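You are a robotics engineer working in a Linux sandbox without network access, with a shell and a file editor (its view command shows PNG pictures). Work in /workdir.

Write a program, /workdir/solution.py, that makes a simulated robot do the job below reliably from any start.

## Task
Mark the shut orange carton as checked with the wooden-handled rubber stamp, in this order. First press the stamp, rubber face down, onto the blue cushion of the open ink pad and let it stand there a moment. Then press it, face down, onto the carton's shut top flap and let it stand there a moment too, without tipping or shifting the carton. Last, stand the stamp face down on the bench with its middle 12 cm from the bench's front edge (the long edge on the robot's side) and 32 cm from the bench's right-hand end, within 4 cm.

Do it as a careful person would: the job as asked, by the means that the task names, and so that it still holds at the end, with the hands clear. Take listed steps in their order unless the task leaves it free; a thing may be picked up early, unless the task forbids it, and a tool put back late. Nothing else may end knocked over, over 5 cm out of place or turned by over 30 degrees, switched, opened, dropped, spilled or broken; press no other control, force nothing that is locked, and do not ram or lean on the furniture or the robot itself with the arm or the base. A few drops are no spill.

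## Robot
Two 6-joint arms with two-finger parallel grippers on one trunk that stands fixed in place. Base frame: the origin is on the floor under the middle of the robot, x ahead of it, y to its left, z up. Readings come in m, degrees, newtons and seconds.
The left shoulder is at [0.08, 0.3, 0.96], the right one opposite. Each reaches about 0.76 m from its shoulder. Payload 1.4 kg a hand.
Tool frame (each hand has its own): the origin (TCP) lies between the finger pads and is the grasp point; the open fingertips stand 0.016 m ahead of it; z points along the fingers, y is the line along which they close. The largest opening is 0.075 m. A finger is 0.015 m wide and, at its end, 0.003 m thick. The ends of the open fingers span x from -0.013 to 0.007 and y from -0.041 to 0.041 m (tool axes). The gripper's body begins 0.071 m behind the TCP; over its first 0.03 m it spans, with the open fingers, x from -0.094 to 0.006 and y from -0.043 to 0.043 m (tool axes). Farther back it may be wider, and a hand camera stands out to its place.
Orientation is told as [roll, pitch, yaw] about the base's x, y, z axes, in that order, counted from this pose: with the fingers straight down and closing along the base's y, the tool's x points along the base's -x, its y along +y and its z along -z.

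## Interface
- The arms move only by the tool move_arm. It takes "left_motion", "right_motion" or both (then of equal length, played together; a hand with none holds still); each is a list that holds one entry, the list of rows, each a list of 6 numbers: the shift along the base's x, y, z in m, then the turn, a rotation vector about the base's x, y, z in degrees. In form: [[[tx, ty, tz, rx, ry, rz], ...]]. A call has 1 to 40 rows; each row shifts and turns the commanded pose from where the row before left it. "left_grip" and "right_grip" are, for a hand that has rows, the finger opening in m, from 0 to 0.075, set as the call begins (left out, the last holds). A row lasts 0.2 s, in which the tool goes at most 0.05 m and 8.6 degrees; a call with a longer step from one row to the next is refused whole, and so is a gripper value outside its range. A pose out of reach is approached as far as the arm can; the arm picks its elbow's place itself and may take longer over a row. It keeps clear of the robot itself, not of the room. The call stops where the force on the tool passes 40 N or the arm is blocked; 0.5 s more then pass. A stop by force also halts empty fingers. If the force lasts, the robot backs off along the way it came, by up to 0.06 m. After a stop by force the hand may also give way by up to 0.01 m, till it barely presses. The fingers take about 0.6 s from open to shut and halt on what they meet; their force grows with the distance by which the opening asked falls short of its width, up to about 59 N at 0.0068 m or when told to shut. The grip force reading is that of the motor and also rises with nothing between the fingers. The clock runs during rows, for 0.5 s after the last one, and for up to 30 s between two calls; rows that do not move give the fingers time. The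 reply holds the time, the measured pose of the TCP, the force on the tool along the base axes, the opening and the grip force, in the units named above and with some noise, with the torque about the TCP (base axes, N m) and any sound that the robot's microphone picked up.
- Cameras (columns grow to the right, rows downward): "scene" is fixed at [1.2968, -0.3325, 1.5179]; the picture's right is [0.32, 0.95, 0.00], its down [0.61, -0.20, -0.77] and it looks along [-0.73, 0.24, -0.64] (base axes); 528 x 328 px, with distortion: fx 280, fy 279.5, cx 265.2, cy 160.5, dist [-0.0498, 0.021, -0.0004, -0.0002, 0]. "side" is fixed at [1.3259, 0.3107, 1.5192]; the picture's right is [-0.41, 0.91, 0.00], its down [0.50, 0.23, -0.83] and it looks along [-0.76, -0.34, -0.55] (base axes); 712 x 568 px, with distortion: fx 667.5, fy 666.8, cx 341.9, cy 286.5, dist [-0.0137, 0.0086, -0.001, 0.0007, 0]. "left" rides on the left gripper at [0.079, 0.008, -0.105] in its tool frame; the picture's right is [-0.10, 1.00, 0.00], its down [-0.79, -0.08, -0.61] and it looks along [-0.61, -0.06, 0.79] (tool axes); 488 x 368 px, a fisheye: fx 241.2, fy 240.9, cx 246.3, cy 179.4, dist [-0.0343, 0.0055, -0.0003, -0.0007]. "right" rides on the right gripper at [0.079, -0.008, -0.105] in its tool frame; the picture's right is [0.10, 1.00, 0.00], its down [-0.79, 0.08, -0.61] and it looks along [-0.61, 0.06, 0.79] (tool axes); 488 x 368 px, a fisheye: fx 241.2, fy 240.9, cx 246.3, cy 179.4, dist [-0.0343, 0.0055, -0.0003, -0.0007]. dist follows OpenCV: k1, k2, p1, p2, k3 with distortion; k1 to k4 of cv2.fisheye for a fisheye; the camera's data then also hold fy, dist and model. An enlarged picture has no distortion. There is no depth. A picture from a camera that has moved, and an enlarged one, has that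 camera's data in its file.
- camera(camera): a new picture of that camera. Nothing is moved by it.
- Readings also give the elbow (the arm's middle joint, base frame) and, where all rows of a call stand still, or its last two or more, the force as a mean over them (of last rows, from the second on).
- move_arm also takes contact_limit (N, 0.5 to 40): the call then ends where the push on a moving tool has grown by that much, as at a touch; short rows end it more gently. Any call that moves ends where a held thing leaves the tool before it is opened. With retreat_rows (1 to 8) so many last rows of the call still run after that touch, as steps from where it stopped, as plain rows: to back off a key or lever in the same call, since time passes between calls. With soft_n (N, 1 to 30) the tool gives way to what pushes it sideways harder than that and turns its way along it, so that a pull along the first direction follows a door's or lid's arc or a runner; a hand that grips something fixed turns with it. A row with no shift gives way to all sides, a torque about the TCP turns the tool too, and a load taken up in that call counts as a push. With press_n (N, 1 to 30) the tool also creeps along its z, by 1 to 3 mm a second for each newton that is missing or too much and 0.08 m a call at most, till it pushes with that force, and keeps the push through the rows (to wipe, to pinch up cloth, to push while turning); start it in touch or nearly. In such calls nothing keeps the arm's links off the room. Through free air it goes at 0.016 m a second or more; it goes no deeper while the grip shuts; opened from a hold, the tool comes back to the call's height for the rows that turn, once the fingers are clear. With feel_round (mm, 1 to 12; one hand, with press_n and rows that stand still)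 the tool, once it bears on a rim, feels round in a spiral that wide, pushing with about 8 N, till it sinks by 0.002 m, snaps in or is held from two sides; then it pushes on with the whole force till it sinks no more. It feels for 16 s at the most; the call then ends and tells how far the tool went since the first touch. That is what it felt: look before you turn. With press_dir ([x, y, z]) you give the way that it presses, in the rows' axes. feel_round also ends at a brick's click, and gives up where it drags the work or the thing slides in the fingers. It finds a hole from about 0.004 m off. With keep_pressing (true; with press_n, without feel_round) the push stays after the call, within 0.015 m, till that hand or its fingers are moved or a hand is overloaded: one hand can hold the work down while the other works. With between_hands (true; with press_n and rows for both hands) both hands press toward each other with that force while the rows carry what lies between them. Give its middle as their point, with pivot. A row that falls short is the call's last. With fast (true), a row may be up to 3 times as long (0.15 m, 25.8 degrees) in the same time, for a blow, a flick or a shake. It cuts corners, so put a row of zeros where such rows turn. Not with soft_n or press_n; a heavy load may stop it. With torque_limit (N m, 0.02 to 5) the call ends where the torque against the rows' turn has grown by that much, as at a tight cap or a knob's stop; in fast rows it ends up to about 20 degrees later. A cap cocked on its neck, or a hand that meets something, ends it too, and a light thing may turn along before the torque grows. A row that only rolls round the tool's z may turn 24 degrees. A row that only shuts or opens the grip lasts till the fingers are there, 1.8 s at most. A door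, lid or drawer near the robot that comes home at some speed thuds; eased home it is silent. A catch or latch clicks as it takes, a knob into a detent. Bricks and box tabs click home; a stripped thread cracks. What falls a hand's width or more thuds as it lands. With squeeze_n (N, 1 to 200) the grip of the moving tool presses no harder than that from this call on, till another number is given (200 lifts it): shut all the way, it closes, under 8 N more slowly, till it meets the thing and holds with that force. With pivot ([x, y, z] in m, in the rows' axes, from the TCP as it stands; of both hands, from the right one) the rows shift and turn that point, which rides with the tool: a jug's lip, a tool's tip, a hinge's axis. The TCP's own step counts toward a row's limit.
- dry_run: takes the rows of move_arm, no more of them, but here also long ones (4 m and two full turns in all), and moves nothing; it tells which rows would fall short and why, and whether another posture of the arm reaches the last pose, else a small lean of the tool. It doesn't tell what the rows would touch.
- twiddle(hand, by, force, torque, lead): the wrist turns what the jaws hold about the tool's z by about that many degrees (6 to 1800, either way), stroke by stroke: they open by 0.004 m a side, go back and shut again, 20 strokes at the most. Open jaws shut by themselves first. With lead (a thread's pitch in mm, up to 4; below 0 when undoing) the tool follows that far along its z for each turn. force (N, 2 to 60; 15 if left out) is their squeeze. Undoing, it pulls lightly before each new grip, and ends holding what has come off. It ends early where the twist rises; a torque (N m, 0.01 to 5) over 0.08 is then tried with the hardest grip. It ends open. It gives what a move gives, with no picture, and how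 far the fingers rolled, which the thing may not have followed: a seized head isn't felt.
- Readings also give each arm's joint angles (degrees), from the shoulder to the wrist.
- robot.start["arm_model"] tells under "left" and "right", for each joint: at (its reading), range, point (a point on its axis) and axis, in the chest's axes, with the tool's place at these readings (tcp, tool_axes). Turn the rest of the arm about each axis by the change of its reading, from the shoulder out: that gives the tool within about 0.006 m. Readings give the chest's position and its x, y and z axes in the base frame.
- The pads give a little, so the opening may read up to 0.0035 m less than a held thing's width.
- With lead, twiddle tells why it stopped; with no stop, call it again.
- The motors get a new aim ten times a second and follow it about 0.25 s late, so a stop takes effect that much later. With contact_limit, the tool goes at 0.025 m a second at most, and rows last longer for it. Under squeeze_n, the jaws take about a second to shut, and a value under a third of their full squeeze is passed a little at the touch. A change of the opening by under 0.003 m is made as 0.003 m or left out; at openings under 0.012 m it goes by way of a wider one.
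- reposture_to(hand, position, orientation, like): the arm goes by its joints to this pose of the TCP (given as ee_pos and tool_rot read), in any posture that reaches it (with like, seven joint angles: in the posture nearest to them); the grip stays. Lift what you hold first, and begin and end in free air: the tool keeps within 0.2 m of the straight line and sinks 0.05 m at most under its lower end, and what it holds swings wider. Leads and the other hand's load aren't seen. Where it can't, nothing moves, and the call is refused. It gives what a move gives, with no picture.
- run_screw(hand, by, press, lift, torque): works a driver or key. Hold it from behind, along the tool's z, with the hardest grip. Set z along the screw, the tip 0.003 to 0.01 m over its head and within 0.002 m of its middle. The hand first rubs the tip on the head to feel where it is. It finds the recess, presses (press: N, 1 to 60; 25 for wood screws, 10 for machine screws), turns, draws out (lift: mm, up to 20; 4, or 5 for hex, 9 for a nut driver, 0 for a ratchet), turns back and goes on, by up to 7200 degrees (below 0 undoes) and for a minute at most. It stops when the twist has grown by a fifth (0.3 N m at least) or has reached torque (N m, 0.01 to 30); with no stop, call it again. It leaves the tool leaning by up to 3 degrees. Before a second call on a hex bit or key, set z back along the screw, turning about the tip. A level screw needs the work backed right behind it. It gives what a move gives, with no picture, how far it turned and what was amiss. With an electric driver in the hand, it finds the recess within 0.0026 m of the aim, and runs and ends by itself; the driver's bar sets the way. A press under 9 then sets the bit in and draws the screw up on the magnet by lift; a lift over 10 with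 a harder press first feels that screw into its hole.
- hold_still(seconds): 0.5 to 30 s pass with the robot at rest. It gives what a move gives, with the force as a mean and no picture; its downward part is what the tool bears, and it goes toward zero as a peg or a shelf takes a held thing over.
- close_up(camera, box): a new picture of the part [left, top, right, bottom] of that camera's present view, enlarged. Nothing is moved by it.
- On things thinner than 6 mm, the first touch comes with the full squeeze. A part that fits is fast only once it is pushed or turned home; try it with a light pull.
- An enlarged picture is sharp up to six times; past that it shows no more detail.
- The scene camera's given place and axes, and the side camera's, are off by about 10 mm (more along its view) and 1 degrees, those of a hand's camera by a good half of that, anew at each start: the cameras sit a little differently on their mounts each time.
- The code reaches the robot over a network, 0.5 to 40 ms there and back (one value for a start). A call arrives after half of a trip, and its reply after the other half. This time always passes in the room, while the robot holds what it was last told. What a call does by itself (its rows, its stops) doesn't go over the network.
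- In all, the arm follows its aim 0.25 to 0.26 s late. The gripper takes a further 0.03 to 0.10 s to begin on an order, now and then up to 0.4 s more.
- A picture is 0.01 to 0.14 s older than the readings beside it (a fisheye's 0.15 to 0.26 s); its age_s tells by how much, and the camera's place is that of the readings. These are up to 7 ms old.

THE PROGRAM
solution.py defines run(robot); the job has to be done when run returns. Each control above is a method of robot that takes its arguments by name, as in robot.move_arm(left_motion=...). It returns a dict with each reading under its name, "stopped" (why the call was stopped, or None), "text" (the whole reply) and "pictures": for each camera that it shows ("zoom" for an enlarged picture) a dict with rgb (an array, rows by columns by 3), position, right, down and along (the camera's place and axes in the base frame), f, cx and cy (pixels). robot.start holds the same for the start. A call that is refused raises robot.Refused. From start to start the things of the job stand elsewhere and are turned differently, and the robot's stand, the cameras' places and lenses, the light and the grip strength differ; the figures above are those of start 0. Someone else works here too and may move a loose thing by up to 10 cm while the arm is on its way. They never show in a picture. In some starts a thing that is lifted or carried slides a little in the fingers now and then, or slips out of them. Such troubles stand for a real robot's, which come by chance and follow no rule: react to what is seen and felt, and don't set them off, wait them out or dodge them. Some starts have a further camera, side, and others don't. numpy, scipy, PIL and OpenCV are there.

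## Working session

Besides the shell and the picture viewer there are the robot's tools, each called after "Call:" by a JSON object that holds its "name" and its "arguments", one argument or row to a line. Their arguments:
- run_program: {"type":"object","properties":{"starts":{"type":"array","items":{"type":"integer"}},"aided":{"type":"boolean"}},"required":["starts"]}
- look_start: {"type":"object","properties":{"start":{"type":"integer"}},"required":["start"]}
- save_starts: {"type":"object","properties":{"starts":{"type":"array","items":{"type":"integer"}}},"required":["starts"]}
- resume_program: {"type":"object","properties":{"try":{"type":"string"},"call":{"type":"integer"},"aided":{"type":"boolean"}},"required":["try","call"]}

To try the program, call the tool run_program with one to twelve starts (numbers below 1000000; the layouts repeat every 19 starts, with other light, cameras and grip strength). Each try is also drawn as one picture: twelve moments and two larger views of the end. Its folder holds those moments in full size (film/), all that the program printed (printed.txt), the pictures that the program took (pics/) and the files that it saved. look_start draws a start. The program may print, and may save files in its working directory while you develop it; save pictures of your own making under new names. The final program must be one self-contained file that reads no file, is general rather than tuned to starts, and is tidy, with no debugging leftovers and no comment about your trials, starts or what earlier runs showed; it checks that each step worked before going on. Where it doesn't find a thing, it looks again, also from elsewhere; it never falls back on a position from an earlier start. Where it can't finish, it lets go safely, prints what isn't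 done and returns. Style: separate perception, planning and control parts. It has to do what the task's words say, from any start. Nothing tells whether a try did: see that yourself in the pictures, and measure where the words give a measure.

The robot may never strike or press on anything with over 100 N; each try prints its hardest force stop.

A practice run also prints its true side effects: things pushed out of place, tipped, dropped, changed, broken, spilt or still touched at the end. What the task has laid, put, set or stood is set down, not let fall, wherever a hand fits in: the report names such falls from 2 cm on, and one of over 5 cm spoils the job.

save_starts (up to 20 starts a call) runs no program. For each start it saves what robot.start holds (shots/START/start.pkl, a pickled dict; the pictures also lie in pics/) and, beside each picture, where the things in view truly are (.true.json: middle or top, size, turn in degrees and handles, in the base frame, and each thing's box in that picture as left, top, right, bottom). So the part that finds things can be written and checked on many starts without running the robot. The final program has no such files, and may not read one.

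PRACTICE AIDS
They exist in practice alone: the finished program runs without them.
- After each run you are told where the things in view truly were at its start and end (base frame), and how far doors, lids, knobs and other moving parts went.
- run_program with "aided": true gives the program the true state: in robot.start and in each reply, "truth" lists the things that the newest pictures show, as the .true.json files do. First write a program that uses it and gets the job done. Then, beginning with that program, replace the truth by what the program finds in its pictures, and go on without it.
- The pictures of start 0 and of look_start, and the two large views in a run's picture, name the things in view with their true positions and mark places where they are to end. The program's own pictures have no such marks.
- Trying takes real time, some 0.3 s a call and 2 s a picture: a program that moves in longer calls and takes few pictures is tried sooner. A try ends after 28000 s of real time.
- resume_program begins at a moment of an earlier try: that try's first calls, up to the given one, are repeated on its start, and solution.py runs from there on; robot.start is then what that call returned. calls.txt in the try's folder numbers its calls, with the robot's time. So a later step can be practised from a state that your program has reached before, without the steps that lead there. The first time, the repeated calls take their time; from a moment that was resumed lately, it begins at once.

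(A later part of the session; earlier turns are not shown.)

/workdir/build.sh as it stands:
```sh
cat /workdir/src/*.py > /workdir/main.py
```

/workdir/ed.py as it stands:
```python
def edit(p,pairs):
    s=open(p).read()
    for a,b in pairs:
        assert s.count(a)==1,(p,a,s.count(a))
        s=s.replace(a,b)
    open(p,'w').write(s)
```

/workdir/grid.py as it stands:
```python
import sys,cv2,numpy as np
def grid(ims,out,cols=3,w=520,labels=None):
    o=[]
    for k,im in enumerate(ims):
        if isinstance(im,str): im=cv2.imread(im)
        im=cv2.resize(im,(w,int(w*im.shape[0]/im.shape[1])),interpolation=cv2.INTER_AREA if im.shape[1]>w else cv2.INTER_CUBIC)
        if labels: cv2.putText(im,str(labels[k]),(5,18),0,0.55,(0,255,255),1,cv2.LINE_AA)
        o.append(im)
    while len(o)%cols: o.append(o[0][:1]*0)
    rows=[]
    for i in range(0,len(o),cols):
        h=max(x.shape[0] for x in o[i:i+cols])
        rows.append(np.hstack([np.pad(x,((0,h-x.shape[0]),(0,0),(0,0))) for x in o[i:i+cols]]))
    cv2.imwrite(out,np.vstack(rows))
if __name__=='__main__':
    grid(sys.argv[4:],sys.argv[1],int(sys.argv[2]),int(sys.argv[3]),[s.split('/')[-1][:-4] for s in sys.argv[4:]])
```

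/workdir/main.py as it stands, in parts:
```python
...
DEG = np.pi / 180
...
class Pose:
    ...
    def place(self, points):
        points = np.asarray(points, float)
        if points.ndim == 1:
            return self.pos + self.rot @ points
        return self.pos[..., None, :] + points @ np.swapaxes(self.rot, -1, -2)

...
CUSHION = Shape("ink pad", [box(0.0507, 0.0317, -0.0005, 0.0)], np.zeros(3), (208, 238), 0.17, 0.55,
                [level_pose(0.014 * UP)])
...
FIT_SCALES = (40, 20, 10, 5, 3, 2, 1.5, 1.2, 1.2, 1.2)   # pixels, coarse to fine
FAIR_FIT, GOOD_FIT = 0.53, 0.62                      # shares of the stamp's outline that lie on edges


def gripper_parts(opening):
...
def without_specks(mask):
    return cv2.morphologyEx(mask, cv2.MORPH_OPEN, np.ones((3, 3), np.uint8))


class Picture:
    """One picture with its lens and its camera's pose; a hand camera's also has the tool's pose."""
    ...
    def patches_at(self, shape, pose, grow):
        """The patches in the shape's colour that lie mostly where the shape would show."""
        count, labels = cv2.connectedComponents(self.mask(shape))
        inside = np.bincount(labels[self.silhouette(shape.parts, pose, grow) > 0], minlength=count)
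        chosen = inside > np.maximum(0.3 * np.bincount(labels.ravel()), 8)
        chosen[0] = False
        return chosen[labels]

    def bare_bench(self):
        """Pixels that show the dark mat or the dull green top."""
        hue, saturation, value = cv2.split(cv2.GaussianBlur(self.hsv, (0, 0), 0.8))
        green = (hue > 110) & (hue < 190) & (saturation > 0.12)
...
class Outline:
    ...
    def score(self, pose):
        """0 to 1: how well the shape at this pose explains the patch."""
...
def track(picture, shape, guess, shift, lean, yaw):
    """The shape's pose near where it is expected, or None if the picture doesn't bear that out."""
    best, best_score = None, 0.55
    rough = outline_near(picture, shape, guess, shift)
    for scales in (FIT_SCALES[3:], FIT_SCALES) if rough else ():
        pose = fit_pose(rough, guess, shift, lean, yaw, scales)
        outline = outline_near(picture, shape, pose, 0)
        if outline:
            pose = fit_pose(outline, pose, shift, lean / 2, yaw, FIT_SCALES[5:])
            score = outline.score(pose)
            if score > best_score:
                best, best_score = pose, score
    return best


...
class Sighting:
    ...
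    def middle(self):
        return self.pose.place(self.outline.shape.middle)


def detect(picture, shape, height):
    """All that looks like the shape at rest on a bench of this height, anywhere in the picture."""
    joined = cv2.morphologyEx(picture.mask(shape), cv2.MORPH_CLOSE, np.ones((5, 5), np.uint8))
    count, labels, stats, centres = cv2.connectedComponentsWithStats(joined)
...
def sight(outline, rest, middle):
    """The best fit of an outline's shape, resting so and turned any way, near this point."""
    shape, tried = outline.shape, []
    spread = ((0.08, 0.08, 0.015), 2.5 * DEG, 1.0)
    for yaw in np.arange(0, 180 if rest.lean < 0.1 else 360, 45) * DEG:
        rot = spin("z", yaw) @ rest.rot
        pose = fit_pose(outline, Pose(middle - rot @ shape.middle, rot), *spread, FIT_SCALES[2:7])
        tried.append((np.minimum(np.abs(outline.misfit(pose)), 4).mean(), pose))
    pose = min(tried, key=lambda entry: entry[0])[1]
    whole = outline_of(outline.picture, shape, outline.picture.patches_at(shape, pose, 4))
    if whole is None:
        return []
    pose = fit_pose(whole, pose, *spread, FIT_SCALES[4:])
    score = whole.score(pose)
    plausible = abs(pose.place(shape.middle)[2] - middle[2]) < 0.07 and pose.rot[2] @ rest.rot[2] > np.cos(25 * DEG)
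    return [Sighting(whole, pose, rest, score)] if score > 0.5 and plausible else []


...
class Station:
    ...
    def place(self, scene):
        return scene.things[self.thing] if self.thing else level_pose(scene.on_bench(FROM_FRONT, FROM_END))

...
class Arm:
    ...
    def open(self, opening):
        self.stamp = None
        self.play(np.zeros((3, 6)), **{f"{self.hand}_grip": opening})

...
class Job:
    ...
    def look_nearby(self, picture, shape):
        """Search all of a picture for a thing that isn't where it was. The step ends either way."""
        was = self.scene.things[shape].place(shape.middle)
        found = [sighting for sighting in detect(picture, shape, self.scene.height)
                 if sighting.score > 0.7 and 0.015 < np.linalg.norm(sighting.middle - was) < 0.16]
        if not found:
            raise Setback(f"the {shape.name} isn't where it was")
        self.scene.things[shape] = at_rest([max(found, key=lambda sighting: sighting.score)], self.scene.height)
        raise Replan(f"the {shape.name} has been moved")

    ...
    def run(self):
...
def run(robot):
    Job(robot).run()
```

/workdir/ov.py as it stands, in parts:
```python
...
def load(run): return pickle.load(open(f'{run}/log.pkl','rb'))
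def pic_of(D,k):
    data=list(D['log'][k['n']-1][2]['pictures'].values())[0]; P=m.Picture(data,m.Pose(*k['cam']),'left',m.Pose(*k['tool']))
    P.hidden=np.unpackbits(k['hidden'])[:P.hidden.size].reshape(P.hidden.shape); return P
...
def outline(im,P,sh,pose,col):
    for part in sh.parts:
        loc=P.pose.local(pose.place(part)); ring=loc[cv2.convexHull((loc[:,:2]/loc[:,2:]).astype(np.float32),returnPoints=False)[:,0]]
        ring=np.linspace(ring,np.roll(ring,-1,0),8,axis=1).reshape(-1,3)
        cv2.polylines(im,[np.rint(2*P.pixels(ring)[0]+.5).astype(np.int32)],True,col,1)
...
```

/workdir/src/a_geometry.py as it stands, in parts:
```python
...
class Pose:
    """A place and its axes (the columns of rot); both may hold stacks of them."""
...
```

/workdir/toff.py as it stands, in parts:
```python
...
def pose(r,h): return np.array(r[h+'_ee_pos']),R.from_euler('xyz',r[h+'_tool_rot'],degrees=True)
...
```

Call:
{"name": "run_program", "arguments": {
  "starts": [23,27,32,35,37],
  "aided": true
}}

```text
start 23: the program ran to its end; ended at 192 s after 112 calls; force stops 0; side effects: none; picture: runs/027_start23/film.png
truly, at the start (base frame, m): rubber stamp middle [0.329, 0.178, 0.799], turned -144.0 degrees; ink pad top [0.7, -0.049, 0.774], turned 15.0 degrees; carton flap middle [0.447, -0.16, 0.95], turned to -0.0 degrees (shut 0.0, open 150.0); packing bench top [0.61, 0.0, 0.76], turned -90.0 degrees; fan carton middle [0.45, -0.16, 0.855], turned -90.0 degrees; trim strip middle [0.615, 0.24, 0.801], turned 0.0 degrees; trim strip middle [0.615, 0.415, 0.801], turned 0.0 degrees; finished hand fan middle [0.626, 0.24, 0.783], turned 0.0 degrees; finished hand fan middle [0.626, 0.415, 0.783], turned 0.0 degrees; batch card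 middle [0.62, -0.17, 0.76], turned -90.0 degrees; fan head middle [0.714, 0.24, 0.788], turned to 0.0 degrees (shut 0.0, open 80.0); fan impeller middle [0.715, 0.408, 0.788], turned to 0.0 degrees (shut 0.0, open 360.0); fan head middle [0.714, 0.415, 0.788], turned to 0.0 degrees (shut 0.0, open 80.0); battery cell middle [0.755, 0.345, 0.792], turned -90.0 degrees; battery cell middle [0.782, 0.338, 0.792], turned -90.0 degrees; handle shell middle [0.765, 0.425, 0.766], turned -86.0 degrees
truly, at the end (base frame, m): rubber stamp middle [0.378, 0.002, 0.799], turned 166.0 degrees; ink pad top [0.7, -0.049, 0.774], turned 15.0 degrees; carton flap middle [0.447, -0.16, 0.95], turned to -0.0 degrees (shut 0.0, open 150.0); packing bench top [0.61, 0.0, 0.76], turned -90.0 degrees; fan carton middle [0.45, -0.16, 0.855], turned -90.0 degrees; trim strip middle [0.615, 0.415, 0.801], turned 0.0 degrees
truly, parts that move: carton flap turns from 0 (shut) to 150 (open) degrees: -0 at the start, -0 to -0 on the way, -0 at the end; fan head turns from 0 (shut) to 80 (open) degrees: 0 at the start, 0 to 0 on the way, 0 at the end; fan impeller turns from 0 (shut) to 360 (open) degrees: 0 at the start, 0 to 0 on the way, 0 at the end; fan head turns from 0 (shut) to 80 (open) degrees: 0 at the start, 0 to 0 on the way, 0 at the end; fan head turns from 0 (shut) to 80 (open) degrees: 0 at the start, 0 to 0 on the way, 0 at the end; top pedestal drawer slides from 0 (shut) to 455 (open) mm: 0 at the start, 0 to 0 on the way, 0 at the end
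[112] The carton is stamped, and the stamp stands at its place.
[112] END t 192.3 cpu 20.8

start 27: the program ran to its end; ended at 290 s after 181 calls; force stops 0; side effects: none; picture: runs/027_start27/film.png
truly, at the start (base frame, m): rubber stamp middle [0.42, 0.024, 0.799], turned 30.0 degrees; ink pad top [0.576, 0.123, 0.774], turned 178.0 degrees; carton flap middle [0.447, -0.21, 0.95], turned to -0.0 degrees (shut 0.0, open 150.0); packing bench top [0.61, -0.05, 0.76], turned -90.0 degrees; fan carton middle [0.45, -0.21, 0.855], turned -90.0 degrees; trim strip middle [0.615, 0.365, 0.801], turned 0.0 degrees; trim strip middle [0.615, 0.19, 0.801], turned 0.0 degrees; finished hand fan middle [0.626, 0.365, 0.783], turned 0.0 degrees; finished hand fan middle [0.626, 0.19, 0.783], turned 0.0 degrees; ink pad middle [0.575, 0.087, 0.768], turned 178.0 degrees; fan impeller middle [0.715, 0.358, 0.788], turned to 0.0 degrees (shut 0.0, open 360.0); fan head middle [0.714, 0.365, 0.788], turned to 0.0 degrees (shut 0.0, open 80.0); batch card middle [0.62, -0.22, 0.76], turned -90.0 degrees; fan head middle [0.714, 0.19, 0.788], turned to 0.0 degrees (shut 0.0, open 80.0); fan impeller middle [0.715, 0.183, 0.788], turned to 0.0 degrees (shut 0.0, open 360.0); battery cell middle [0.755, 0.295, 0.792], turned -90.0 degrees
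truly, at the end (base frame, m): rubber stamp middle [0.375, -0.045, 0.799], turned -8.0 degrees; ink pad top [0.576, 0.123, 0.774], turned 178.0 degrees; carton flap middle [0.447, -0.21, 0.95], turned to -0.0 degrees (shut 0.0, open 150.0); packing bench top [0.61, -0.05, 0.76], turned -90.0 degrees; fan carton middle [0.45, -0.21, 0.855], turned -90.0 degrees
truly, parts that move: carton flap turns from 0 (shut) to 150 (open) degrees: -0 at the start, -0 to -0 on the way, -0 at the end; fan impeller turns from 0 (shut) to 360 (open) degrees: 0 at the start, 0 to 0 on the way, 0 at the end; fan head turns from 0 (shut) to 80 (open) degrees: 0 at the start, 0 to 0 on the way, 0 at the end; fan head turns from 0 (shut) to 80 (open) degrees: 0 at the start, 0 to 0 on the way, -0 at the end; fan impeller turns from 0 (shut) to 360 (open) degrees: 0 at the start, 0 to 0 on the way, 0 at the end; fan head turns from 0 (shut) to 80 (open) degrees: 0 at the start, 0 to 0 on the way, -0 at the end; fan impeller turns from 0 (shut) to 360 (open) degrees: 0 at the start, 0 to 0 on the way, 0 at the end; fan button slides from 0 (shut) to 1 (open) mm: -0 at the start, -0 to -0 on the way, -0 at the end
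[38] Setback: the ink pad has been moved.
[58] Setback: there is nothing under the stamp.
[73] Setback: the ink pad has been moved.
[89] Setback: there is nothing under the stamp.
[181] The carton is stamped, and the stamp stands at its place.
[181] END t 289.5 cpu 34.2

start 32: the program ran to its end; ended at 180 s after 103 calls; force stops 0; side effects: none; picture: runs/027_start32/film.png
truly, at the start (base frame, m): rubber stamp middle [0.516, 0.205, 0.799], turned -13.0 degrees; ink pad top [0.67, 0.066, 0.774], turned 8.0 degrees; carton flap middle [0.497, -0.16, 0.95], turned to -0.0 degrees (shut 0.0, open 150.0); packing bench top [0.66, 0.0, 0.76], turned -90.0 degrees; fan carton middle [0.5, -0.16, 0.855], turned -90.0 degrees; trim strip middle [0.665, 0.24, 0.801], turned 0.0 degrees; trim strip middle [0.665, 0.415, 0.801], turned 0.0 degrees; finished hand fan middle [0.676, 0.24, 0.783], turned 0.0 degrees; fan button middle [0.692, 0.252, 0.784], slid to -0.0 (shut 0.0, open 0.001); finished hand fan middle [0.676, 0.415, 0.783], turned 0.0 degrees; batch card middle [0.67, -0.17, 0.76], turned -90.0 degrees; ink pad middle [0.665, 0.102, 0.768], turned 8.0 degrees; fan head middle [0.764, 0.24, 0.788], turned to 0.0 degrees (shut 0.0, open 80.0); fan impeller middle [0.765, 0.408, 0.788], turned to 0.0 degrees (shut 0.0, open 360.0); fan head middle [0.764, 0.415, 0.788], turned to 0.0 degrees (shut 0.0, open 80.0); battery cell middle [0.805, 0.345, 0.792], turned -90.0 degrees
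truly, at the end (base frame, m): rubber stamp middle [0.432, 0.015, 0.799], turned -31.0 degrees; ink pad top [0.67, 0.066, 0.774], turned 8.0 degrees; carton flap middle [0.497, -0.16, 0.95], turned to -0.0 degrees (shut 0.0, open 150.0); packing bench top [0.66, 0.0, 0.76], turned -90.0 degrees; fan carton middle [0.5, -0.16, 0.855], turned -89.0 degrees
truly, parts that move: carton flap turns from 0 (shut) to 150 (open) degrees: -0 at the start, -0 to -0 on the way, -0 at the end; fan button slides from 0 (shut) to 1 (open) mm: -0 at the start, -0 to -0 on the way, -0 at the end; fan head turns from 0 (shut) to 80 (open) degrees: 0 at the start, 0 to 0 on the way, 0 at the end; fan impeller turns from 0 (shut) to 360 (open) degrees: 0 at the start, 0 to 0 on the way, 0 at the end; fan head turns from 0 (shut) to 80 (open) degrees: 0 at the start, 0 to 0 on the way, 0 at the end; fan head turns from 0 (shut) to 80 (open) degrees: 0 at the start, 0 to 0 on the way, 0 at the end; top pedestal drawer slides from 0 (shut) to 455 (open) mm: 0 at the start, 0 to 0 on the way, 0 at the end
[103] The carton is stamped, and the stamp stands at its place.
[103] END t 179.9 cpu 21.0

start 35: the program ran to its end; ended at 188 s after 112 calls; force stops 0; side effects: none; picture: runs/027_start35/film.png
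truly, at the start (base frame, m): rubber stamp middle [0.513, 0.177, 0.799], turned -32.0 degrees; ink pad top [0.516, 0.088, 0.774], turned -172.0 degrees; carton flap middle [0.447, -0.16, 0.95], turned to -0.0 degrees (shut 0.0, open 150.0); packing bench top [0.61, 0.0, 0.76], turned -90.0 degrees; fan carton middle [0.45, -0.16, 0.855], turned -90.0 degrees; trim strip middle [0.615, 0.24, 0.801], turned 0.0 degrees; trim strip middle [0.615, 0.415, 0.801], turned 0.0 degrees; finished hand fan middle [0.626, 0.24, 0.783], turned 0.0 degrees; finished hand fan middle [0.626, 0.415, 0.783], turned 0.0 degrees; batch card middle [0.62, -0.17, 0.76], turned -90.0 degrees; ink pad middle [0.521, 0.052, 0.768], turned -172.0 degrees; fan head middle [0.714, 0.24, 0.788], turned to 0.0 degrees (shut 0.0, open 80.0); fan impeller middle [0.715, 0.233, 0.788], turned to 0.0 degrees (shut 0.0, open 360.0); fan impeller middle [0.715, 0.408, 0.788], turned to 0.0 degrees (shut 0.0, open 360.0); fan head middle [0.714, 0.415, 0.788], turned to 0.0 degrees (shut 0.0, open 80.0); battery cell middle [0.755, 0.345, 0.792], turned -90.0 degrees
truly, at the end (base frame, m): rubber stamp middle [0.373, 0.013, 0.799], turned -34.0 degrees; ink pad top [0.516, 0.088, 0.774], turned -172.0 degrees; carton flap middle [0.447, -0.16, 0.95], turned to -0.0 degrees (shut 0.0, open 150.0); packing bench top [0.61, 0.0, 0.76], turned -90.0 degrees; fan carton middle [0.45, -0.16, 0.855], turned -90.0 degrees; trim strip middle [0.615, 0.415, 0.801], turned 0.0 degrees
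truly, parts that move: carton flap turns from 0 (shut) to 150 (open) degrees: -0 at the start, -0 to -0 on the way, -0 at the end; fan head turns from 0 (shut) to 80 (open) degrees: 0 at the start, 0 to 0 on the way, 0 at the end; fan impeller turns from 0 (shut) to 360 (open) degrees: 0 at the start, 0 to 0 on the way, 0 at the end; fan impeller turns from 0 (shut) to 360 (open) degrees: 0 at the start, 0 to 0 on the way, 0 at the end; fan head turns from 0 (shut) to 80 (open) degrees: 0 at the start, 0 to 0 on the way, 0 at the end; fan impeller turns from 0 (shut) to 360 (open) degrees: 0 at the start, 0 to 0 on the way, 0 at the end; fan head turns from 0 (shut) to 80 (open) degrees: 0 at the start, 0 to 0 on the way, 0 at the end; fan button slides from 0 (shut) to 1 (open) mm: -0 at the start, -0 to -0 on the way, -0 at the end
[112] The carton is stamped, and the stamp stands at its place.
[112] END t 188.3 cpu 21.8

start 37: the program ran to its end; ended at 184 s after 111 calls; force stops 0; side effects: none; picture: runs/027_start37/film.png
truly, at the start (base frame, m): rubber stamp middle [0.595, 0.178, 0.799], turned 75.0 degrees; ink pad top [0.628, -0.027, 0.774], turned 89.0 degrees; carton flap middle [0.447, -0.16, 0.95], turned to -0.0 degrees (shut 0.0, open 150.0); packing bench top [0.61, 0.0, 0.76], turned -90.0 degrees; fan carton middle [0.45, -0.16, 0.855], turned -90.0 degrees; trim strip middle [0.615, 0.24, 0.801], turned 0.0 degrees; finished hand fan middle [0.626, 0.24, 0.783], turned 0.0 degrees; trim strip middle [0.615, 0.415, 0.801], turned 0.0 degrees; fan button middle [0.642, 0.252, 0.784], slid to -0.0 (shut 0.0, open 0.001); finished hand fan middle [0.626, 0.415, 0.783], turned 0.0 degrees; batch card middle [0.62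, -0.17, 0.76], turned -90.0 degrees; fan head middle [0.714, 0.24, 0.788], turned to 0.0 degrees (shut 0.0, open 80.0); fan head middle [0.714, 0.415, 0.788], turned to 0.0 degrees (shut 0.0, open 80.0); ink pad middle [0.592, -0.026, 0.768], turned 89.0 degrees; battery cell middle [0.755, 0.345, 0.792], turned -90.0 degrees; battery cell middle [0.782, 0.338, 0.792], turned -90.0 degrees
truly, at the end (base frame, m): rubber stamp middle [0.384, 0.01, 0.799], turned 66.0 degrees; ink pad top [0.628, -0.027, 0.774], turned 89.0 degrees; carton flap middle [0.447, -0.16, 0.95], turned to -0.0 degrees (shut 0.0, open 150.0); packing bench top [0.61, 0.0, 0.76], turned -90.0 degrees; fan carton middle [0.45, -0.16, 0.855], turned -90.0 degrees; trim strip middle [0.615, 0.415, 0.801], turned 0.0 degrees
truly, parts that move: carton flap turns from 0 (shut) to 150 (open) degrees: -0 at the start, -0 to -0 on the way, -0 at the end; fan button slides from 0 (shut) to 1 (open) mm: -0 at the start, -0 to -0 on the way, -0 at the end; fan head turns from 0 (shut) to 80 (open) degrees: 0 at the start, 0 to 0 on the way, 0 at the end; fan head turns from 0 (shut) to 80 (open) degrees: 0 at the start, 0 to 0 on the way, 0 at the end; fan head turns from 0 (shut) to 80 (open) degrees: 0 at the start, 0 to 0 on the way, 0 at the end
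[111] The carton is stamped, and the stamp stands at its place.
[111] END t 183.9 cpu 21.9
```

```bash
cd /workdir && cut -c1-230 runs/027_start27/trace.txt | grep -v glance | sed -n 3,46p; cat ov.py | head -30
```

```text
[ 21  36.9] survey h 0.757 corner [ 265.2 -369. ] 0.5 {'stamp': (array([420.4,  29.3]), 32, 0), 'ink pad': (array([575.6, 129.9]), -1, 0), 'carton': (array([ 452.8, -208.4]), 91, 0)} [array([-1. , -2.8,  2.2]), array([ 1.7,  1. , 
[ 21  36.9] grasp ('left tilt 60 q [ 42.  27. 134. -37. 107.  15.]', 3.2)
[ 24  47.3]   track stamp d [ 3.5 -0.4 -6.3] rot [-0.2 -1.3 -3.2] lean 1.3 sc 0.84 | vs truth [ 3.   5.1 -9.3] yaw -1 truetilt 0 knob [ 61.8 -30.7  59.1]
[ 26  49.5]   track stamp d [ 5.2 -0.6 -1.6] rot [1.4 0.2 2.1] lean 1.4 sc 0.59 | vs truth [  7.8   3.6 -10.8] yaw 1 truetilt 0 knob [11.8 -0.1 64.5]
[ 28  53.6]   track stamp d [1.8 0.5 0.3] rot [ 1.6  1.6 -0.1] lean 2.3 sc 0.73 | vs truth [ 10.8   2.5 -10.6] yaw 1 truetilt 0 knob [-9.2  0.5  5.8]
[ 33  61.4]   shut 0.0293 36.7 knob in tool [-4.7  0.8  1.3]
[ 35  63.8]   track stamp d [-2.   1.6  0.1] rot [ 1.6  0.2 -1. ] lean 2.8 sc 0.67 | vs truth [  9.2   1.9 -10.7] yaw 0 truetilt 1 knob [-4.  -0.8  0. ]
[ 35  63.8] placing ('ink the s', array([57.6, 13. , 77.1]), 'left tilt 61 q [  9.  42. 100. -11.  54. -21.]', 2.7)
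[ 38  68.9]   track stamp d [-0.3  0.5  0.1] rot [ 0.  -0.3  0.3] lean 0.4 sc 0.63 | vs truth [ 5.  -2.6 -8.2] yaw 1 truetilt 2 knob [-3.7 -1.  -0.8]
[ 38  68.9]   track ink pad d [-13.9  57.5  33.9] rot [10.1 -1.7  6.4] lean 10.3 sc 0.89 | vs truth [-14.2  64.3  31. ] yaw 7 truetilt None
[ 38  68.9] Setback: the ink pad has been moved.
[ 39  71.1] placing ('ink the s', array([56.1, 19.1, 77.1]), 'left tilt 61 q [  2.  37. 108. -14.  53. -23.]', 2.8)
[ 42  73.8]   track stamp d [-0.2 -0.5 -0.1] rot [ 0.   0.9 -0.7] lean 2.2 sc 0.67 | vs truth [ 5.  -4.3 -7.7] yaw -0 truetilt 1 knob [-4.  -0.8  0.1]
[ 42  73.8]   track ink pad d [  3.8 -25.7  18.3] rot [ 2.9 -0.2 -2.9] lean 2.9 sc 1.0 | vs truth [-11.4  41.9  15.4] yaw 4 truetilt None
[ 44  76.3]   track stamp d [0.  0.6 0.1] rot [ 0.3 -0.4 -0.1] lean 0.6 sc 0.65 | vs truth [ 4.6 -4.4 -8.6] yaw -1 truetilt 2 knob [-3.9 -0.9 -0.4]
[ 44  76.3]   track ink pad d [-8.4 18.7 13.9] rot [11.  -2.   4.5] lean 11.2 sc 0.92 | vs truth [-19.8  60.6  29.3] yaw 8 truetilt None
[ 46  78.1]   track stamp d [ 0.3 -0.6 -0. ] rot [-0.4 -0.2  0.6] lean 0.5 sc 0.66 | vs truth [ 6.5 -2.6 -8.7] yaw 0 truetilt 1 knob [-3.9 -0.9 -0.3]
[ 46  78.1]   track ink pad d [-4.1  5.4  4. ] rot [11.3 -1.8  1.7] lean 11.4 sc 0.89 | vs truth [-23.9  66.   33.3] yaw 10 truetilt None
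[ 48  79.5]   track stamp d [-0.1 -0.  -0.1] rot [0.  0.2 0.2] lean 0.8 sc 0.68 | vs truth [ 5.9 -2.4 -9. ] yaw 1 truetilt 1 knob [-3.9 -0.9 -0.2]
[ 48  79.5]   track ink pad d [-4.6  1.1  2.2] rot [11.5 -1.6  0.7] lean 11.6 sc 0.87 | vs truth [-28.4  67.1  35.5] yaw 11 truetilt None
[ 52  85.9]   bears False from [549.  190.5 814. ] lean 0.1 moved [-6.7  1.7 -7.1] [-1.1, 0.5, 1.0]
[ 55  89.7]   bears False from [547.7 190.2 807.2] lean 0.2 moved [-7.3  1.6 -7.9] [1.2, 0.4, 1.3]
[ 58  93.4]   bears False from [547.9 190.3 800.1] lean 0.2 moved [-6.8  2.  -7.5] [-1.4, 0.3, 0.6]
[ 58  93.4] Setback: there is nothing under the stamp.
[ 70 111.4] survey h 0.7583 corner [ 265.2 -369. ] 0.5 {'ink pad': (array([573.6, 128.3]), -2, 0), 'carton': (array([ 450.8, -208.1]), 1, 0)} [array([-0.9, -2.9,  2.4]), array([ 1.8,  1.2, -0.1])]
[ 70 111.4] placing ('ink the s', array([57.4, 12.8, 77.2]), 'left tilt 61 q [  9.  41. 100. -12.  55. -21.]', 2.8)
[ 73 119.0]   track stamp d [0.  0.6 0.1] rot [ 0.3 -0.1 -0.6] lean 0.8 sc 0.65 | vs truth [ 5.1 -2.3 -8.3] yaw -0 truetilt 2 knob [-3.9 -0.9 -0.5]
[ 73 119.0]   track ink pad d [-12.1  58.3  34.7] rot [10.2 -0.8  6. ] lean 10.3 sc 0.85 | vs truth [-14.5  63.6  33. ] yaw 6 truetilt None
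[ 73 119.0] Setback: the ink pad has been moved.
[ 74 121.1] placing ('ink the s', array([56. , 19. , 77.2]), 'left tilt 61 q [  3.  37. 109. -15.  53. -22.]', 2.8)
[ 77 124.3]   track stamp d [ 1.2 -1.7 -0.1] rot [-1.6 -1.4  0.6] lean 1.2 sc 0.66 | vs truth [ 5.5 -4.4 -8. ] yaw -0 truetilt 1 knob [-3.7 -1.  -0.6]
[ 77 124.3]   track ink pad d [  3.8 -26.   16.3] rot [ 2.9 -0.6 -1.9] lean 3.0 sc 1.0 | vs truth [-11.8  41.2  14.7] yaw 5 truetilt None
[ 79 126.8]   track stamp d [-0.8  1.3 -0.1] rot [ 0.7  0.7 -0.9] lean 0.9 sc 0.62 | vs truth [ 4.1 -5.  -8.8] yaw -1 truetilt 2 knob [-3.3 -0.7 -1. ]
[ 79 126.8]   track ink pad d [-8.7 19.6 15.6] rot [11.3 -1.4  4. ] lean 11.3 sc 0.87 | vs truth [-20.5  60.8  30.2] yaw 8 truetilt None
[ 81 128.5]   track stamp d [-0.  -0.3  0.1] rot [0.3 0.4 0.6] lean 1.0 sc 0.65 | vs truth [ 6.1 -1.8 -9. ] yaw -0 truetilt 2 knob [-3.8 -0.9 -0.4]
[ 81 128.5]   track ink pad d [-4.8  3.9  4. ] rot [11.4 -1.9  1.8] lean 11.6 sc 0.88 | vs truth [-25.3  64.7  34.3] yaw 10 truetilt None
[ 83 132.0]   bears False from [549.  187.7 812.3] lean 0.3 moved [-7.6  2.2 -8.3] [0.7, 1.0, 1.4]
[ 86 136.0]   bears False from [548.6 187.2 803.1] lean 0.5 moved [-7.4  1.4 -6.4] [-1.0, -0.1, 0.2]
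[ 89 140.1]   bears False from [551.4 187.8 797.4] lean 0.2 moved [-6.3  0.9 -5.9] [0.0, -1.2, 0.9]
[ 89 140.1] Setback: there is nothing under the stamp.
[101 158.1] survey h 0.7588 corner [ 265.2 -369. ] 0.5 {'ink pad': (array([574.7, 128.2]), -2, 0), 'carton': (array([ 451.1, -208.1]), 0, 0)} [array([-0.9, -3.1,  2.4]), array([ 1.7,  1.2, -0. ])]
[101 158.1] placing ('ink the s', array([57.5, 12.8, 77.3]), 'left tilt 61 q [ 10.  41.  99. -10.  55. -21.]', 2.9)
[104 165.4]   track stamp d [ 0.2  0.4 -0.1] rot [-0.3 -0.3  0.2] lean 9.8 sc 0.64 | vs truth [ 4.3 -0.9 -8.6] yaw -0 truetilt 10 knob [-3.3 -0.5 -0.8]
[104 165.4]   track ink pad d [ 4.8 -7.1 -9.1] rot [-1.9  0.6  0.5] lean 2.0 sc 1.0 | vs truth [  3.6  -2.  -10.3] yaw 1 truetilt None
"""overlay of tracks: ov.py run:n run:n ..."""
import sys,pickle,numpy as np,cv2, main as m
from grid import grid
def load(run): return pickle.load(open(f'{run}/log.pkl','rb'))
def pic_of(D,k):
    data=list(D['log'][k['n']-1][2]['pictures'].values())[0]; P=m.Picture(data,m.Pose(*k['cam']),'left',m.Pose(*k['tool']))
    P.hidden=np.unpackbits(k['hidden'])[:P.hidden.size].reshape(P.hidden.shape); return P
SH={s.name:s for s in m.SHAPES}
def outline(im,P,sh,pose,col):
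    for part in sh.parts:
        loc=P.pose.local(pose.place(part)); ring=loc[cv2.convexHull((loc[:,:2]/loc[:,2:]).astype(np.float32),returnPoints=False)[:,0]]
        ring=np.linspace(ring,np.roll(ring,-1,0),8,axis=1).reshape(-1,3)
        cv2.polylines(im,[np.rint(2*P.pixels(ring)[0]+.5).astype(np.int32)],True,col,1)
if __name__=='__main__':
    L=[];lab=[]
    for a in sys.argv[1:]:
        run,ns=a.split(':'); D=load('runs/'+run)
        for n in map(int,ns.split(',')):
            im=cv2.resize(list(D['log'][n-1][2]['pictures'].values())[0]['rgb'][:,:,::-1],None,fx=2,fy=2,interpolation=cv2.INTER_CUBIC)
            for k in D['marks']:
                if k['n']!=n: continue
                P=pic_of(D,k); sh=SH[k['shape']]; pose=m.Pose(*(k['seen'] or k['guess']))
                outline(im,P,sh,pose,(0,255,0) if k['seen'] else (0,0,255))
                if sh is not m.STAMP:
                    p=P.patches_at(sh,pose,3).astype(np.uint8); e=cv2.resize(p,None,fx=2,fy=2,interpolation=0); e=(e-cv2.erode(e,np.ones((3,3),np.uint8)))>0; im[e]=(255,0,255)
            L.append(im); lab.append(f'{run} {n}')
    grid(L,'v/a.png',2 if len(L)<5 else 3,800 if len(L)<5 else 600,lab)
```

```bash
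cd /workdir && python3 ov.py 027_start27:38,42,48,104
```

```text
(no output)
```

View /workdir/v/a.png

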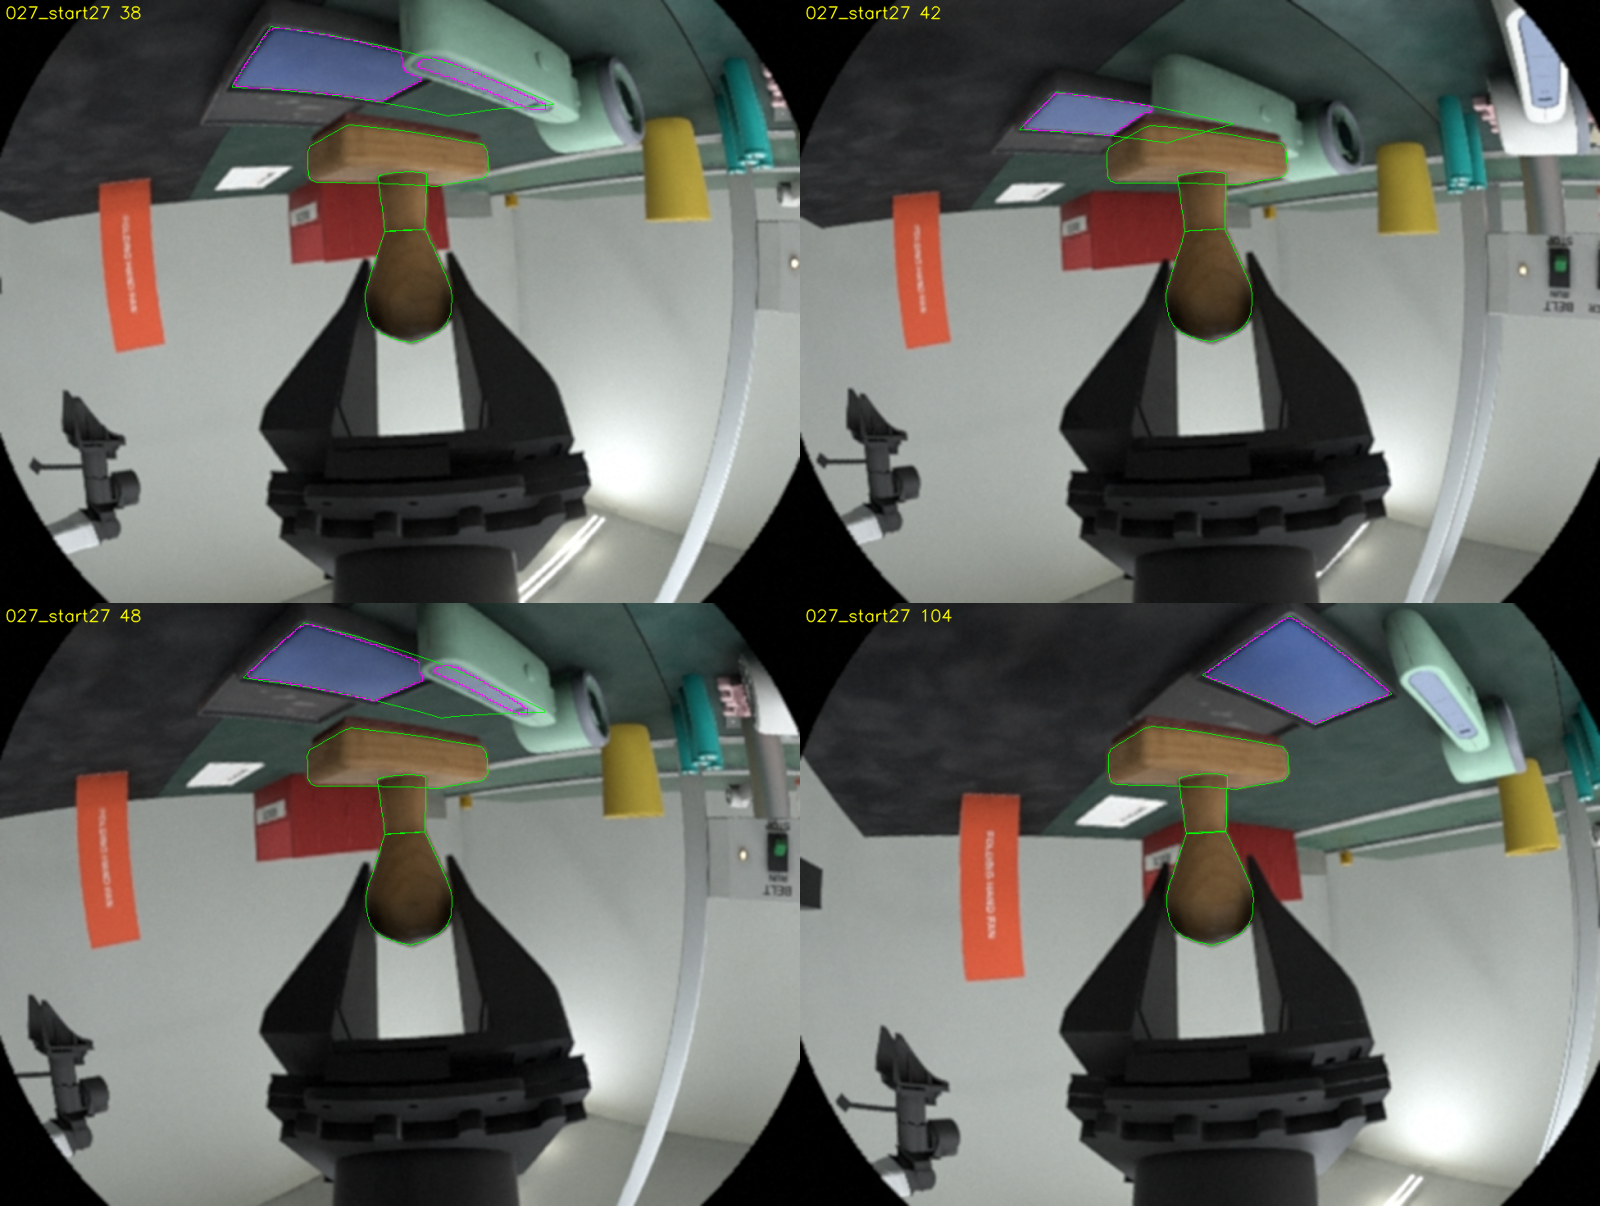

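```bash
cd /workdir && cat tmarks.py; python3 - <<'E'
import ov, main as m, numpy as np, glob, pickle
D=ov.load('runs/027_start27')
for k in D['marks']:
    if k['shape']=='ink pad' and k['n'] in (38,42,48,104):
        P=ov.pic_of(D,k); p=P.patches_at(m.CUSHION,m.Pose(*k['seen']),3)
        cut={38:247,42:488,48:258,104:488}[k['n']]
        for nm,sel in (('cushion',np.s_[:,:cut]),('strip',np.s_[:,cut:])):
            h=P.hsv[sel][p[sel]]
            if len(h): print(k['n'],nm,len(h),np.round(np.percentile(h,[5,50,95],axis=0).T,2).tolist())
# spread of saturation within the cushion over all logged close views
R=[]
for f in sorted(glob.glob('runs/02[2-7]*/log.pkl')):
    D=pickle.load(open(f,'rb'))
    for k in D['marks']:
        if k['shape']=='ink pad' and k['seen']:
            P=ov.pic_of(D,k); pose=m.Pose(*k['seen']); p=P.patches_at(m.CUSHION,pose,3)
            s=P.hsv[...,1][p]; q=np.percentile(s,[5,25,50,80]); R.append((f[5:-8],k['n'],*np.round(q,2),round(q[0]/q[3],2),round(pose.lean/m.DEG,1)))
R.sort(key=lambda r:r[-2])
for r in R[:14]: print(*r)
print(len(R), np.percentile([r[4] for r in R],[0,10,50,100]), sorted(r[-1] for r in R)[-14:])
E
```

```text
"""redo the logged close-range stamp fits with two versions"""
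import sys,glob,importlib,pickle,numpy as np,cv2
from multiprocessing import Pool
cv2.setNumThreads(1)
MS=[importlib.import_module(n) for n in sys.argv[1].split(',')]
def one(run):
    D=pickle.load(open(run+'/log.pkl','rb')); out=[]
    for k in D['marks']:
        if k['shape']!='stamp': continue
        res=[]
        for m in MS:
            data=list(D['log'][k['n']-1][2]['pictures'].values())[0]; P=m.Picture(data,m.Pose(*k['cam']),'left',m.Pose(*k['tool']))
            P.hidden=np.unpackbits(k['hidden'])[:P.hidden.size].reshape(P.hidden.shape); g=m.Pose(*k['guess'])
            r=m.find_held_stamp(P,g) if k['args']==('held',) else m.find_resting_stamp(P,g,k['args'][0]); res.append(r)
        a,b=res
        if (a is None)!=(b is None): out.append(f"{k['n']}:{'lost' if a else 'gained'}")
        elif a and np.linalg.norm(a.pos-b.pos)>.002: out.append(f"{k['n']}:{1000*np.linalg.norm(a.pos-b.pos):.0f}")
    return run[5:]+f" {len(D['marks'])} "+' '.join(out)
if __name__=='__main__':
    with Pool(2) as p: print('\n'.join(p.map(one,sys.argv[2:],1)))
38 cushion 3285 [[221.83, 223.0, 223.92], [0.33, 0.42, 0.46], [0.36, 0.52, 0.59]]
38 strip 725 [[209.86, 216.33, 222.03], [0.18, 0.2, 0.35], [0.51, 0.62, 0.68]]
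42 cushion 1341 [[221.7, 222.77, 224.43], [0.28, 0.35, 0.37], [0.41, 0.62, 0.65]]
48 cushion 2977 [[221.59, 222.93, 223.91], [0.33, 0.42, 0.47], [0.33, 0.5, 0.56]]
48 strip 469 [[209.58, 216.19, 218.08], [0.19, 0.19, 0.2], [0.56, 0.64, 0.69]]
104 cushion 3797 [[221.72, 222.51, 223.39], [0.38, 0.48, 0.53], [0.39, 0.6, 0.66]]
027_start27 48 0.19 0.38 0.42 0.44 0.44 11.6
027_start27 73 0.2 0.38 0.43 0.45 0.44 10.3
027_start27 79 0.19 0.37 0.41 0.43 0.44 11.3
027_start27 81 0.19 0.38 0.41 0.43 0.44 11.6
027_start27 38 0.19 0.36 0.41 0.43 0.45 10.3
027_start27 44 0.19 0.36 0.4 0.42 0.45 11.2
027_start27 46 0.19 0.37 0.41 0.43 0.45 11.4
024_start107 40 0.31 0.37 0.41 0.47 0.66 1.6
024_start106 41 0.32 0.36 0.41 0.47 0.67 0.9
026_start137 41 0.35 0.41 0.46 0.52 0.67 0.9
024_start107 37 0.28 0.34 0.37 0.41 0.68 2.1
026_start116 41 0.32 0.36 0.41 0.47 0.68 0.6
022_start0 57 0.41 0.51 0.55 0.59 0.69 1.5
024_start107 43 0.33 0.38 0.43 0.49 0.69 2.1
70 [0.32 0.35 0.42 0.56] [np.float64(2.0), np.float64(2.0), np.float64(2.1), np.float64(2.1), np.float64(2.2), np.float64(2.9), np.float64(3.0), np.float64(10.3), np.float64(10.3), np.float64(11.2), np.float64(11.3), np.float64(11.4), np.float64(11.6), np.float64(11.6)]
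```

```bash
cd /workdir && cp main.py old_main.py && python3 - <<'E'
from ed import edit
edit('src/b_perception.py',[
("""        chosen[0] = False
        return chosen[labels]
""","""        chosen[0] = False
        patch, saturation = chosen[labels], self.hsv[..., 1]
        if shape is CUSHION and patch.any():               # paler blue things may line up with it
            patch &= without_specks(np.uint8(saturation > 0.58 * np.percentile(saturation[patch], 80))) > 0
        return patch
"""),
("""            if score > best_score:
                best, best_score = pose, score
""","""            if score > best_score and pose.lean < MOST_ASKEW:
                best, best_score = pose, score
"""),
('''"""The shape's pose near where it is expected, or None if the picture doesn't bear that out."""''',
 '''"""The pose of a level shape near where it is expected, or None if the picture doesn't bear that out."""'''),
("""FAIR_FIT, GOOD_FIT = 0.53, 0.62                      # shares of the stamp's outline that lie on edges
""","""FAIR_FIT, GOOD_FIT = 0.53, 0.62                      # shares of the stamp's outline that lie on edges
MOST_ASKEW = 7 * DEG                                 # a fit from close by that leans more has caught something else
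"""),
("""        return self.pose.place(self.outline.shape.middle)
""","""        return self.pose.place(self.outline.shape.middle)

    @property
    def askew(self):
        return np.arccos(min(1.0, self.pose.rot[2] @ self.rest.rot[2]))
"""),
("""    score = whole.score(pose)
    plausible = abs(pose.place(shape.middle)[2] - middle[2]) < 0.07 and pose.rot[2] @ rest.rot[2] > np.cos(25 * DEG)
    return [Sighting(whole, pose, rest, score)] if score > 0.5 and plausible else []
""","""    found = Sighting(whole, pose, rest, whole.score(pose))
    return [found] if found.score > 0.5 and abs(found.middle[2] - middle[2]) < 0.07 and found.askew < 25 * DEG else []
"""),
])
edit('src/d_control.py',[
("""        found = [sighting for sighting in detect(picture, shape, self.scene.height)
                 if sighting.score > 0.7 and 0.015 < np.linalg.norm(sighting.middle - was) < 0.16]
""","""        found = [sighting for sighting in detect(picture, shape, self.scene.height) if sighting.score > 0.7
                 and sighting.askew < MOST_ASKEW and 0.015 < np.linalg.norm(sighting.middle - was) < 0.16]
""")])
E
sh build.sh; awk 'length>120' main.py
cat > tpad.py <<'E'
"""redo the logged close-range pad and carton fits with two versions"""
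import sys,glob,importlib,pickle,numpy as np,cv2
from multiprocessing import Pool
cv2.setNumThreads(1)
MS=[importlib.import_module(n) for n in sys.argv[1].split(',')]
def one(run):
    try: D=pickle.load(open(run+'/log.pkl','rb'))
    except Exception: return None
    out=[]; n=0
    for k in D.get('marks',[]):
        if k['shape']=='stamp' or len(k['args'])!=3: continue
        res=[]; n+=1
        for m in MS:
            data=list(D['log'][k['n']-1][2]['pictures'].values())[0]; P=m.Picture(data,m.Pose(*k['cam']),'left',m.Pose(*k['tool']))
            P.hidden=np.unpackbits(k['hidden'])[:P.hidden.size].reshape(P.hidden.shape); g=m.Pose(*k['guess'])
            res.append(m.track(P,{s.name:s for s in m.SHAPES}[k['shape']],g,*k['args']))
        a,b=res
        if (a is None)!=(b is None): out.append(f"{k['n']}:{k['shape'][:3]}:{'lost' if a else 'gained'}")
        elif a and np.linalg.norm(a.pos-b.pos)>.001: out.append(f"{k['n']}:{k['shape'][:3]}:{1000*np.linalg.norm(a.pos-b.pos):.0f}->{np.round(1000*b.pos)}")
    return out and run[5:]+f" {n} "+' '.join(out)
if __name__=='__main__':
    with Pool(2) as p: print('\n'.join(x for x in p.map(one,sys.argv[2:],1) if x))
E
time python3 tpad.py old_main,main runs/01[5-9]_* runs/02*_*; sed -n 1,25p tset.py
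```

```text
019_start10 4 37:ink:6->[549. -28. 776.]
019_start13 8 83:ink:2->[672.  59. 778.]
022_start0 5 77:car:lost
022_start9 2 40:ink:3->[652.  41. 771.]
027_start27 13 38:ink:80->[579. 118. 767.] 44:ink:65->[572. 128. 773.] 46:ink:lost 48:ink:lost 73:ink:81->[579. 118. 767.] 79:ink:65->[571. 129. 773.] 81:ink:lost
import pickle,sys,numpy as np,importlib
from multiprocessing import Pool
m=importlib.import_module(sys.argv[1])
np.set_printoptions(precision=0,suppress=True,linewidth=190)
S=pickle.load(open('v/set.pkl','rb'))
def pics(s):
    out=[]
    for d,p,h,tl,o in s[4]:
        P=m.Picture(d,p and m.Pose(*p),h,tl and m.Pose(*tl))
        if h: P.hide(m.gripper_parts(o),P.tool)
        out.append(P)
    return out
def one(i):
    s=S[i]; t=s[3]; g=m.agreeing([x for P in pics(s) for x in m.detect(P,m.STAMP,.76)])
    if not g: return f"{s[0]}:{s[1]} t{t['tilt']} NONE"
    p=m.at_rest(g,.76)
    return f"{s[0][:3]}_{s[0][9:]}:{s[1]} t{t['tilt']} lean {p.lean/m.DEG:.0f} n {len(g)}/{len(s[4])} sc {np.mean([x.score for x in g]):.2f} err {1000*np.linalg.norm((p.place([0,0,.039])-t['centre'])[:2]):.0f}"
if __name__=='__main__':
    import cv2; cv2.setNumThreads(1)
    with Pool(2) as p: print('\n'.join(p.map(one,range(len(S)))))
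real	0m13.089s
user	0m23.247s
sys	0m1.284s
```

```bash
cd /workdir && grep -E "carton|Setback" runs/022_start0/trace.txt | cut -c1-200; grep -hE "track carton d" runs/01[5-9]_*/trace.txt runs/02*/trace.txt | sed -E 's/.*lean ([0-9.]+) sc ([0-9.]+).*/\1 \2/' | sort -n | tail -8 | tr '\n' ';'; python3 ov.py 022_start0:77,79 019_start10:37 022_start9:40
```

```text
[ 22  36.4] survey h 0.7604 corner [ 262.9 -267.7] -0.5 {'stamp': (array([400.1, 195.9]), 32, 0), 'ink pad': (array([608.8,  30.7]), 106, 0), 'carton': (array([ 453.3, -110.4]), 1, 0)} [array([ 0.4, -
[ 25  47.7] Setback: the stamp isn't where it was.
[ 38  71.8] survey h 0.7605 corner [ 262.9 -267.7] -0.5 {'stamp': (array([399.5, 196.4]), 31, 0), 'ink pad': (array([609.2,  30.4]), 106, 0), 'carton': (array([ 452.8, -110.4]), 91, 0)} [array([ 0.4, 
[ 77 138.3]   track carton d [  1.  -15.7  -6.9] rot [-0.2 -8.1 -0.6] lean 8.1 sc 0.64 | vs truth [ 17.1 -16.4  -5.4] yaw 1 truetilt 0
[ 79 142.3]   track carton d [-2.9 11.3  7. ] rot [-2.1  0.4  0.2] lean 2.1 sc 0.75 | vs truth [ 0.2 -8.2  0.7] yaw 1 truetilt 0
[ 82 144.7]   track carton d [2.5 1.7 2.7] rot [-1.3 -0.8  1.8] lean 1.5 sc 0.69 | vs truth [ 4.7 -5.2  3.3] yaw 3 truetilt 0
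[136 226.9] survey h 0.7605 corner [ 262.9 -267.7] -0.5 {'ink pad': (array([606.9,  34.6]), 106, 0), 'carton': (array([ 452.4, -107.5]), 1, 0), 'stamp': (array([379.3,  65.4]), 120, 0)} [array([ 0. , 
[136 226.9] The carton is stamped, and the stamp stands at its place.
3.2 0.96;3.3 1.0;3.4 0.89;3.4 0.94;4.5 0.75;4.9 0.7;5.0 0.8;8.1 0.64;
```

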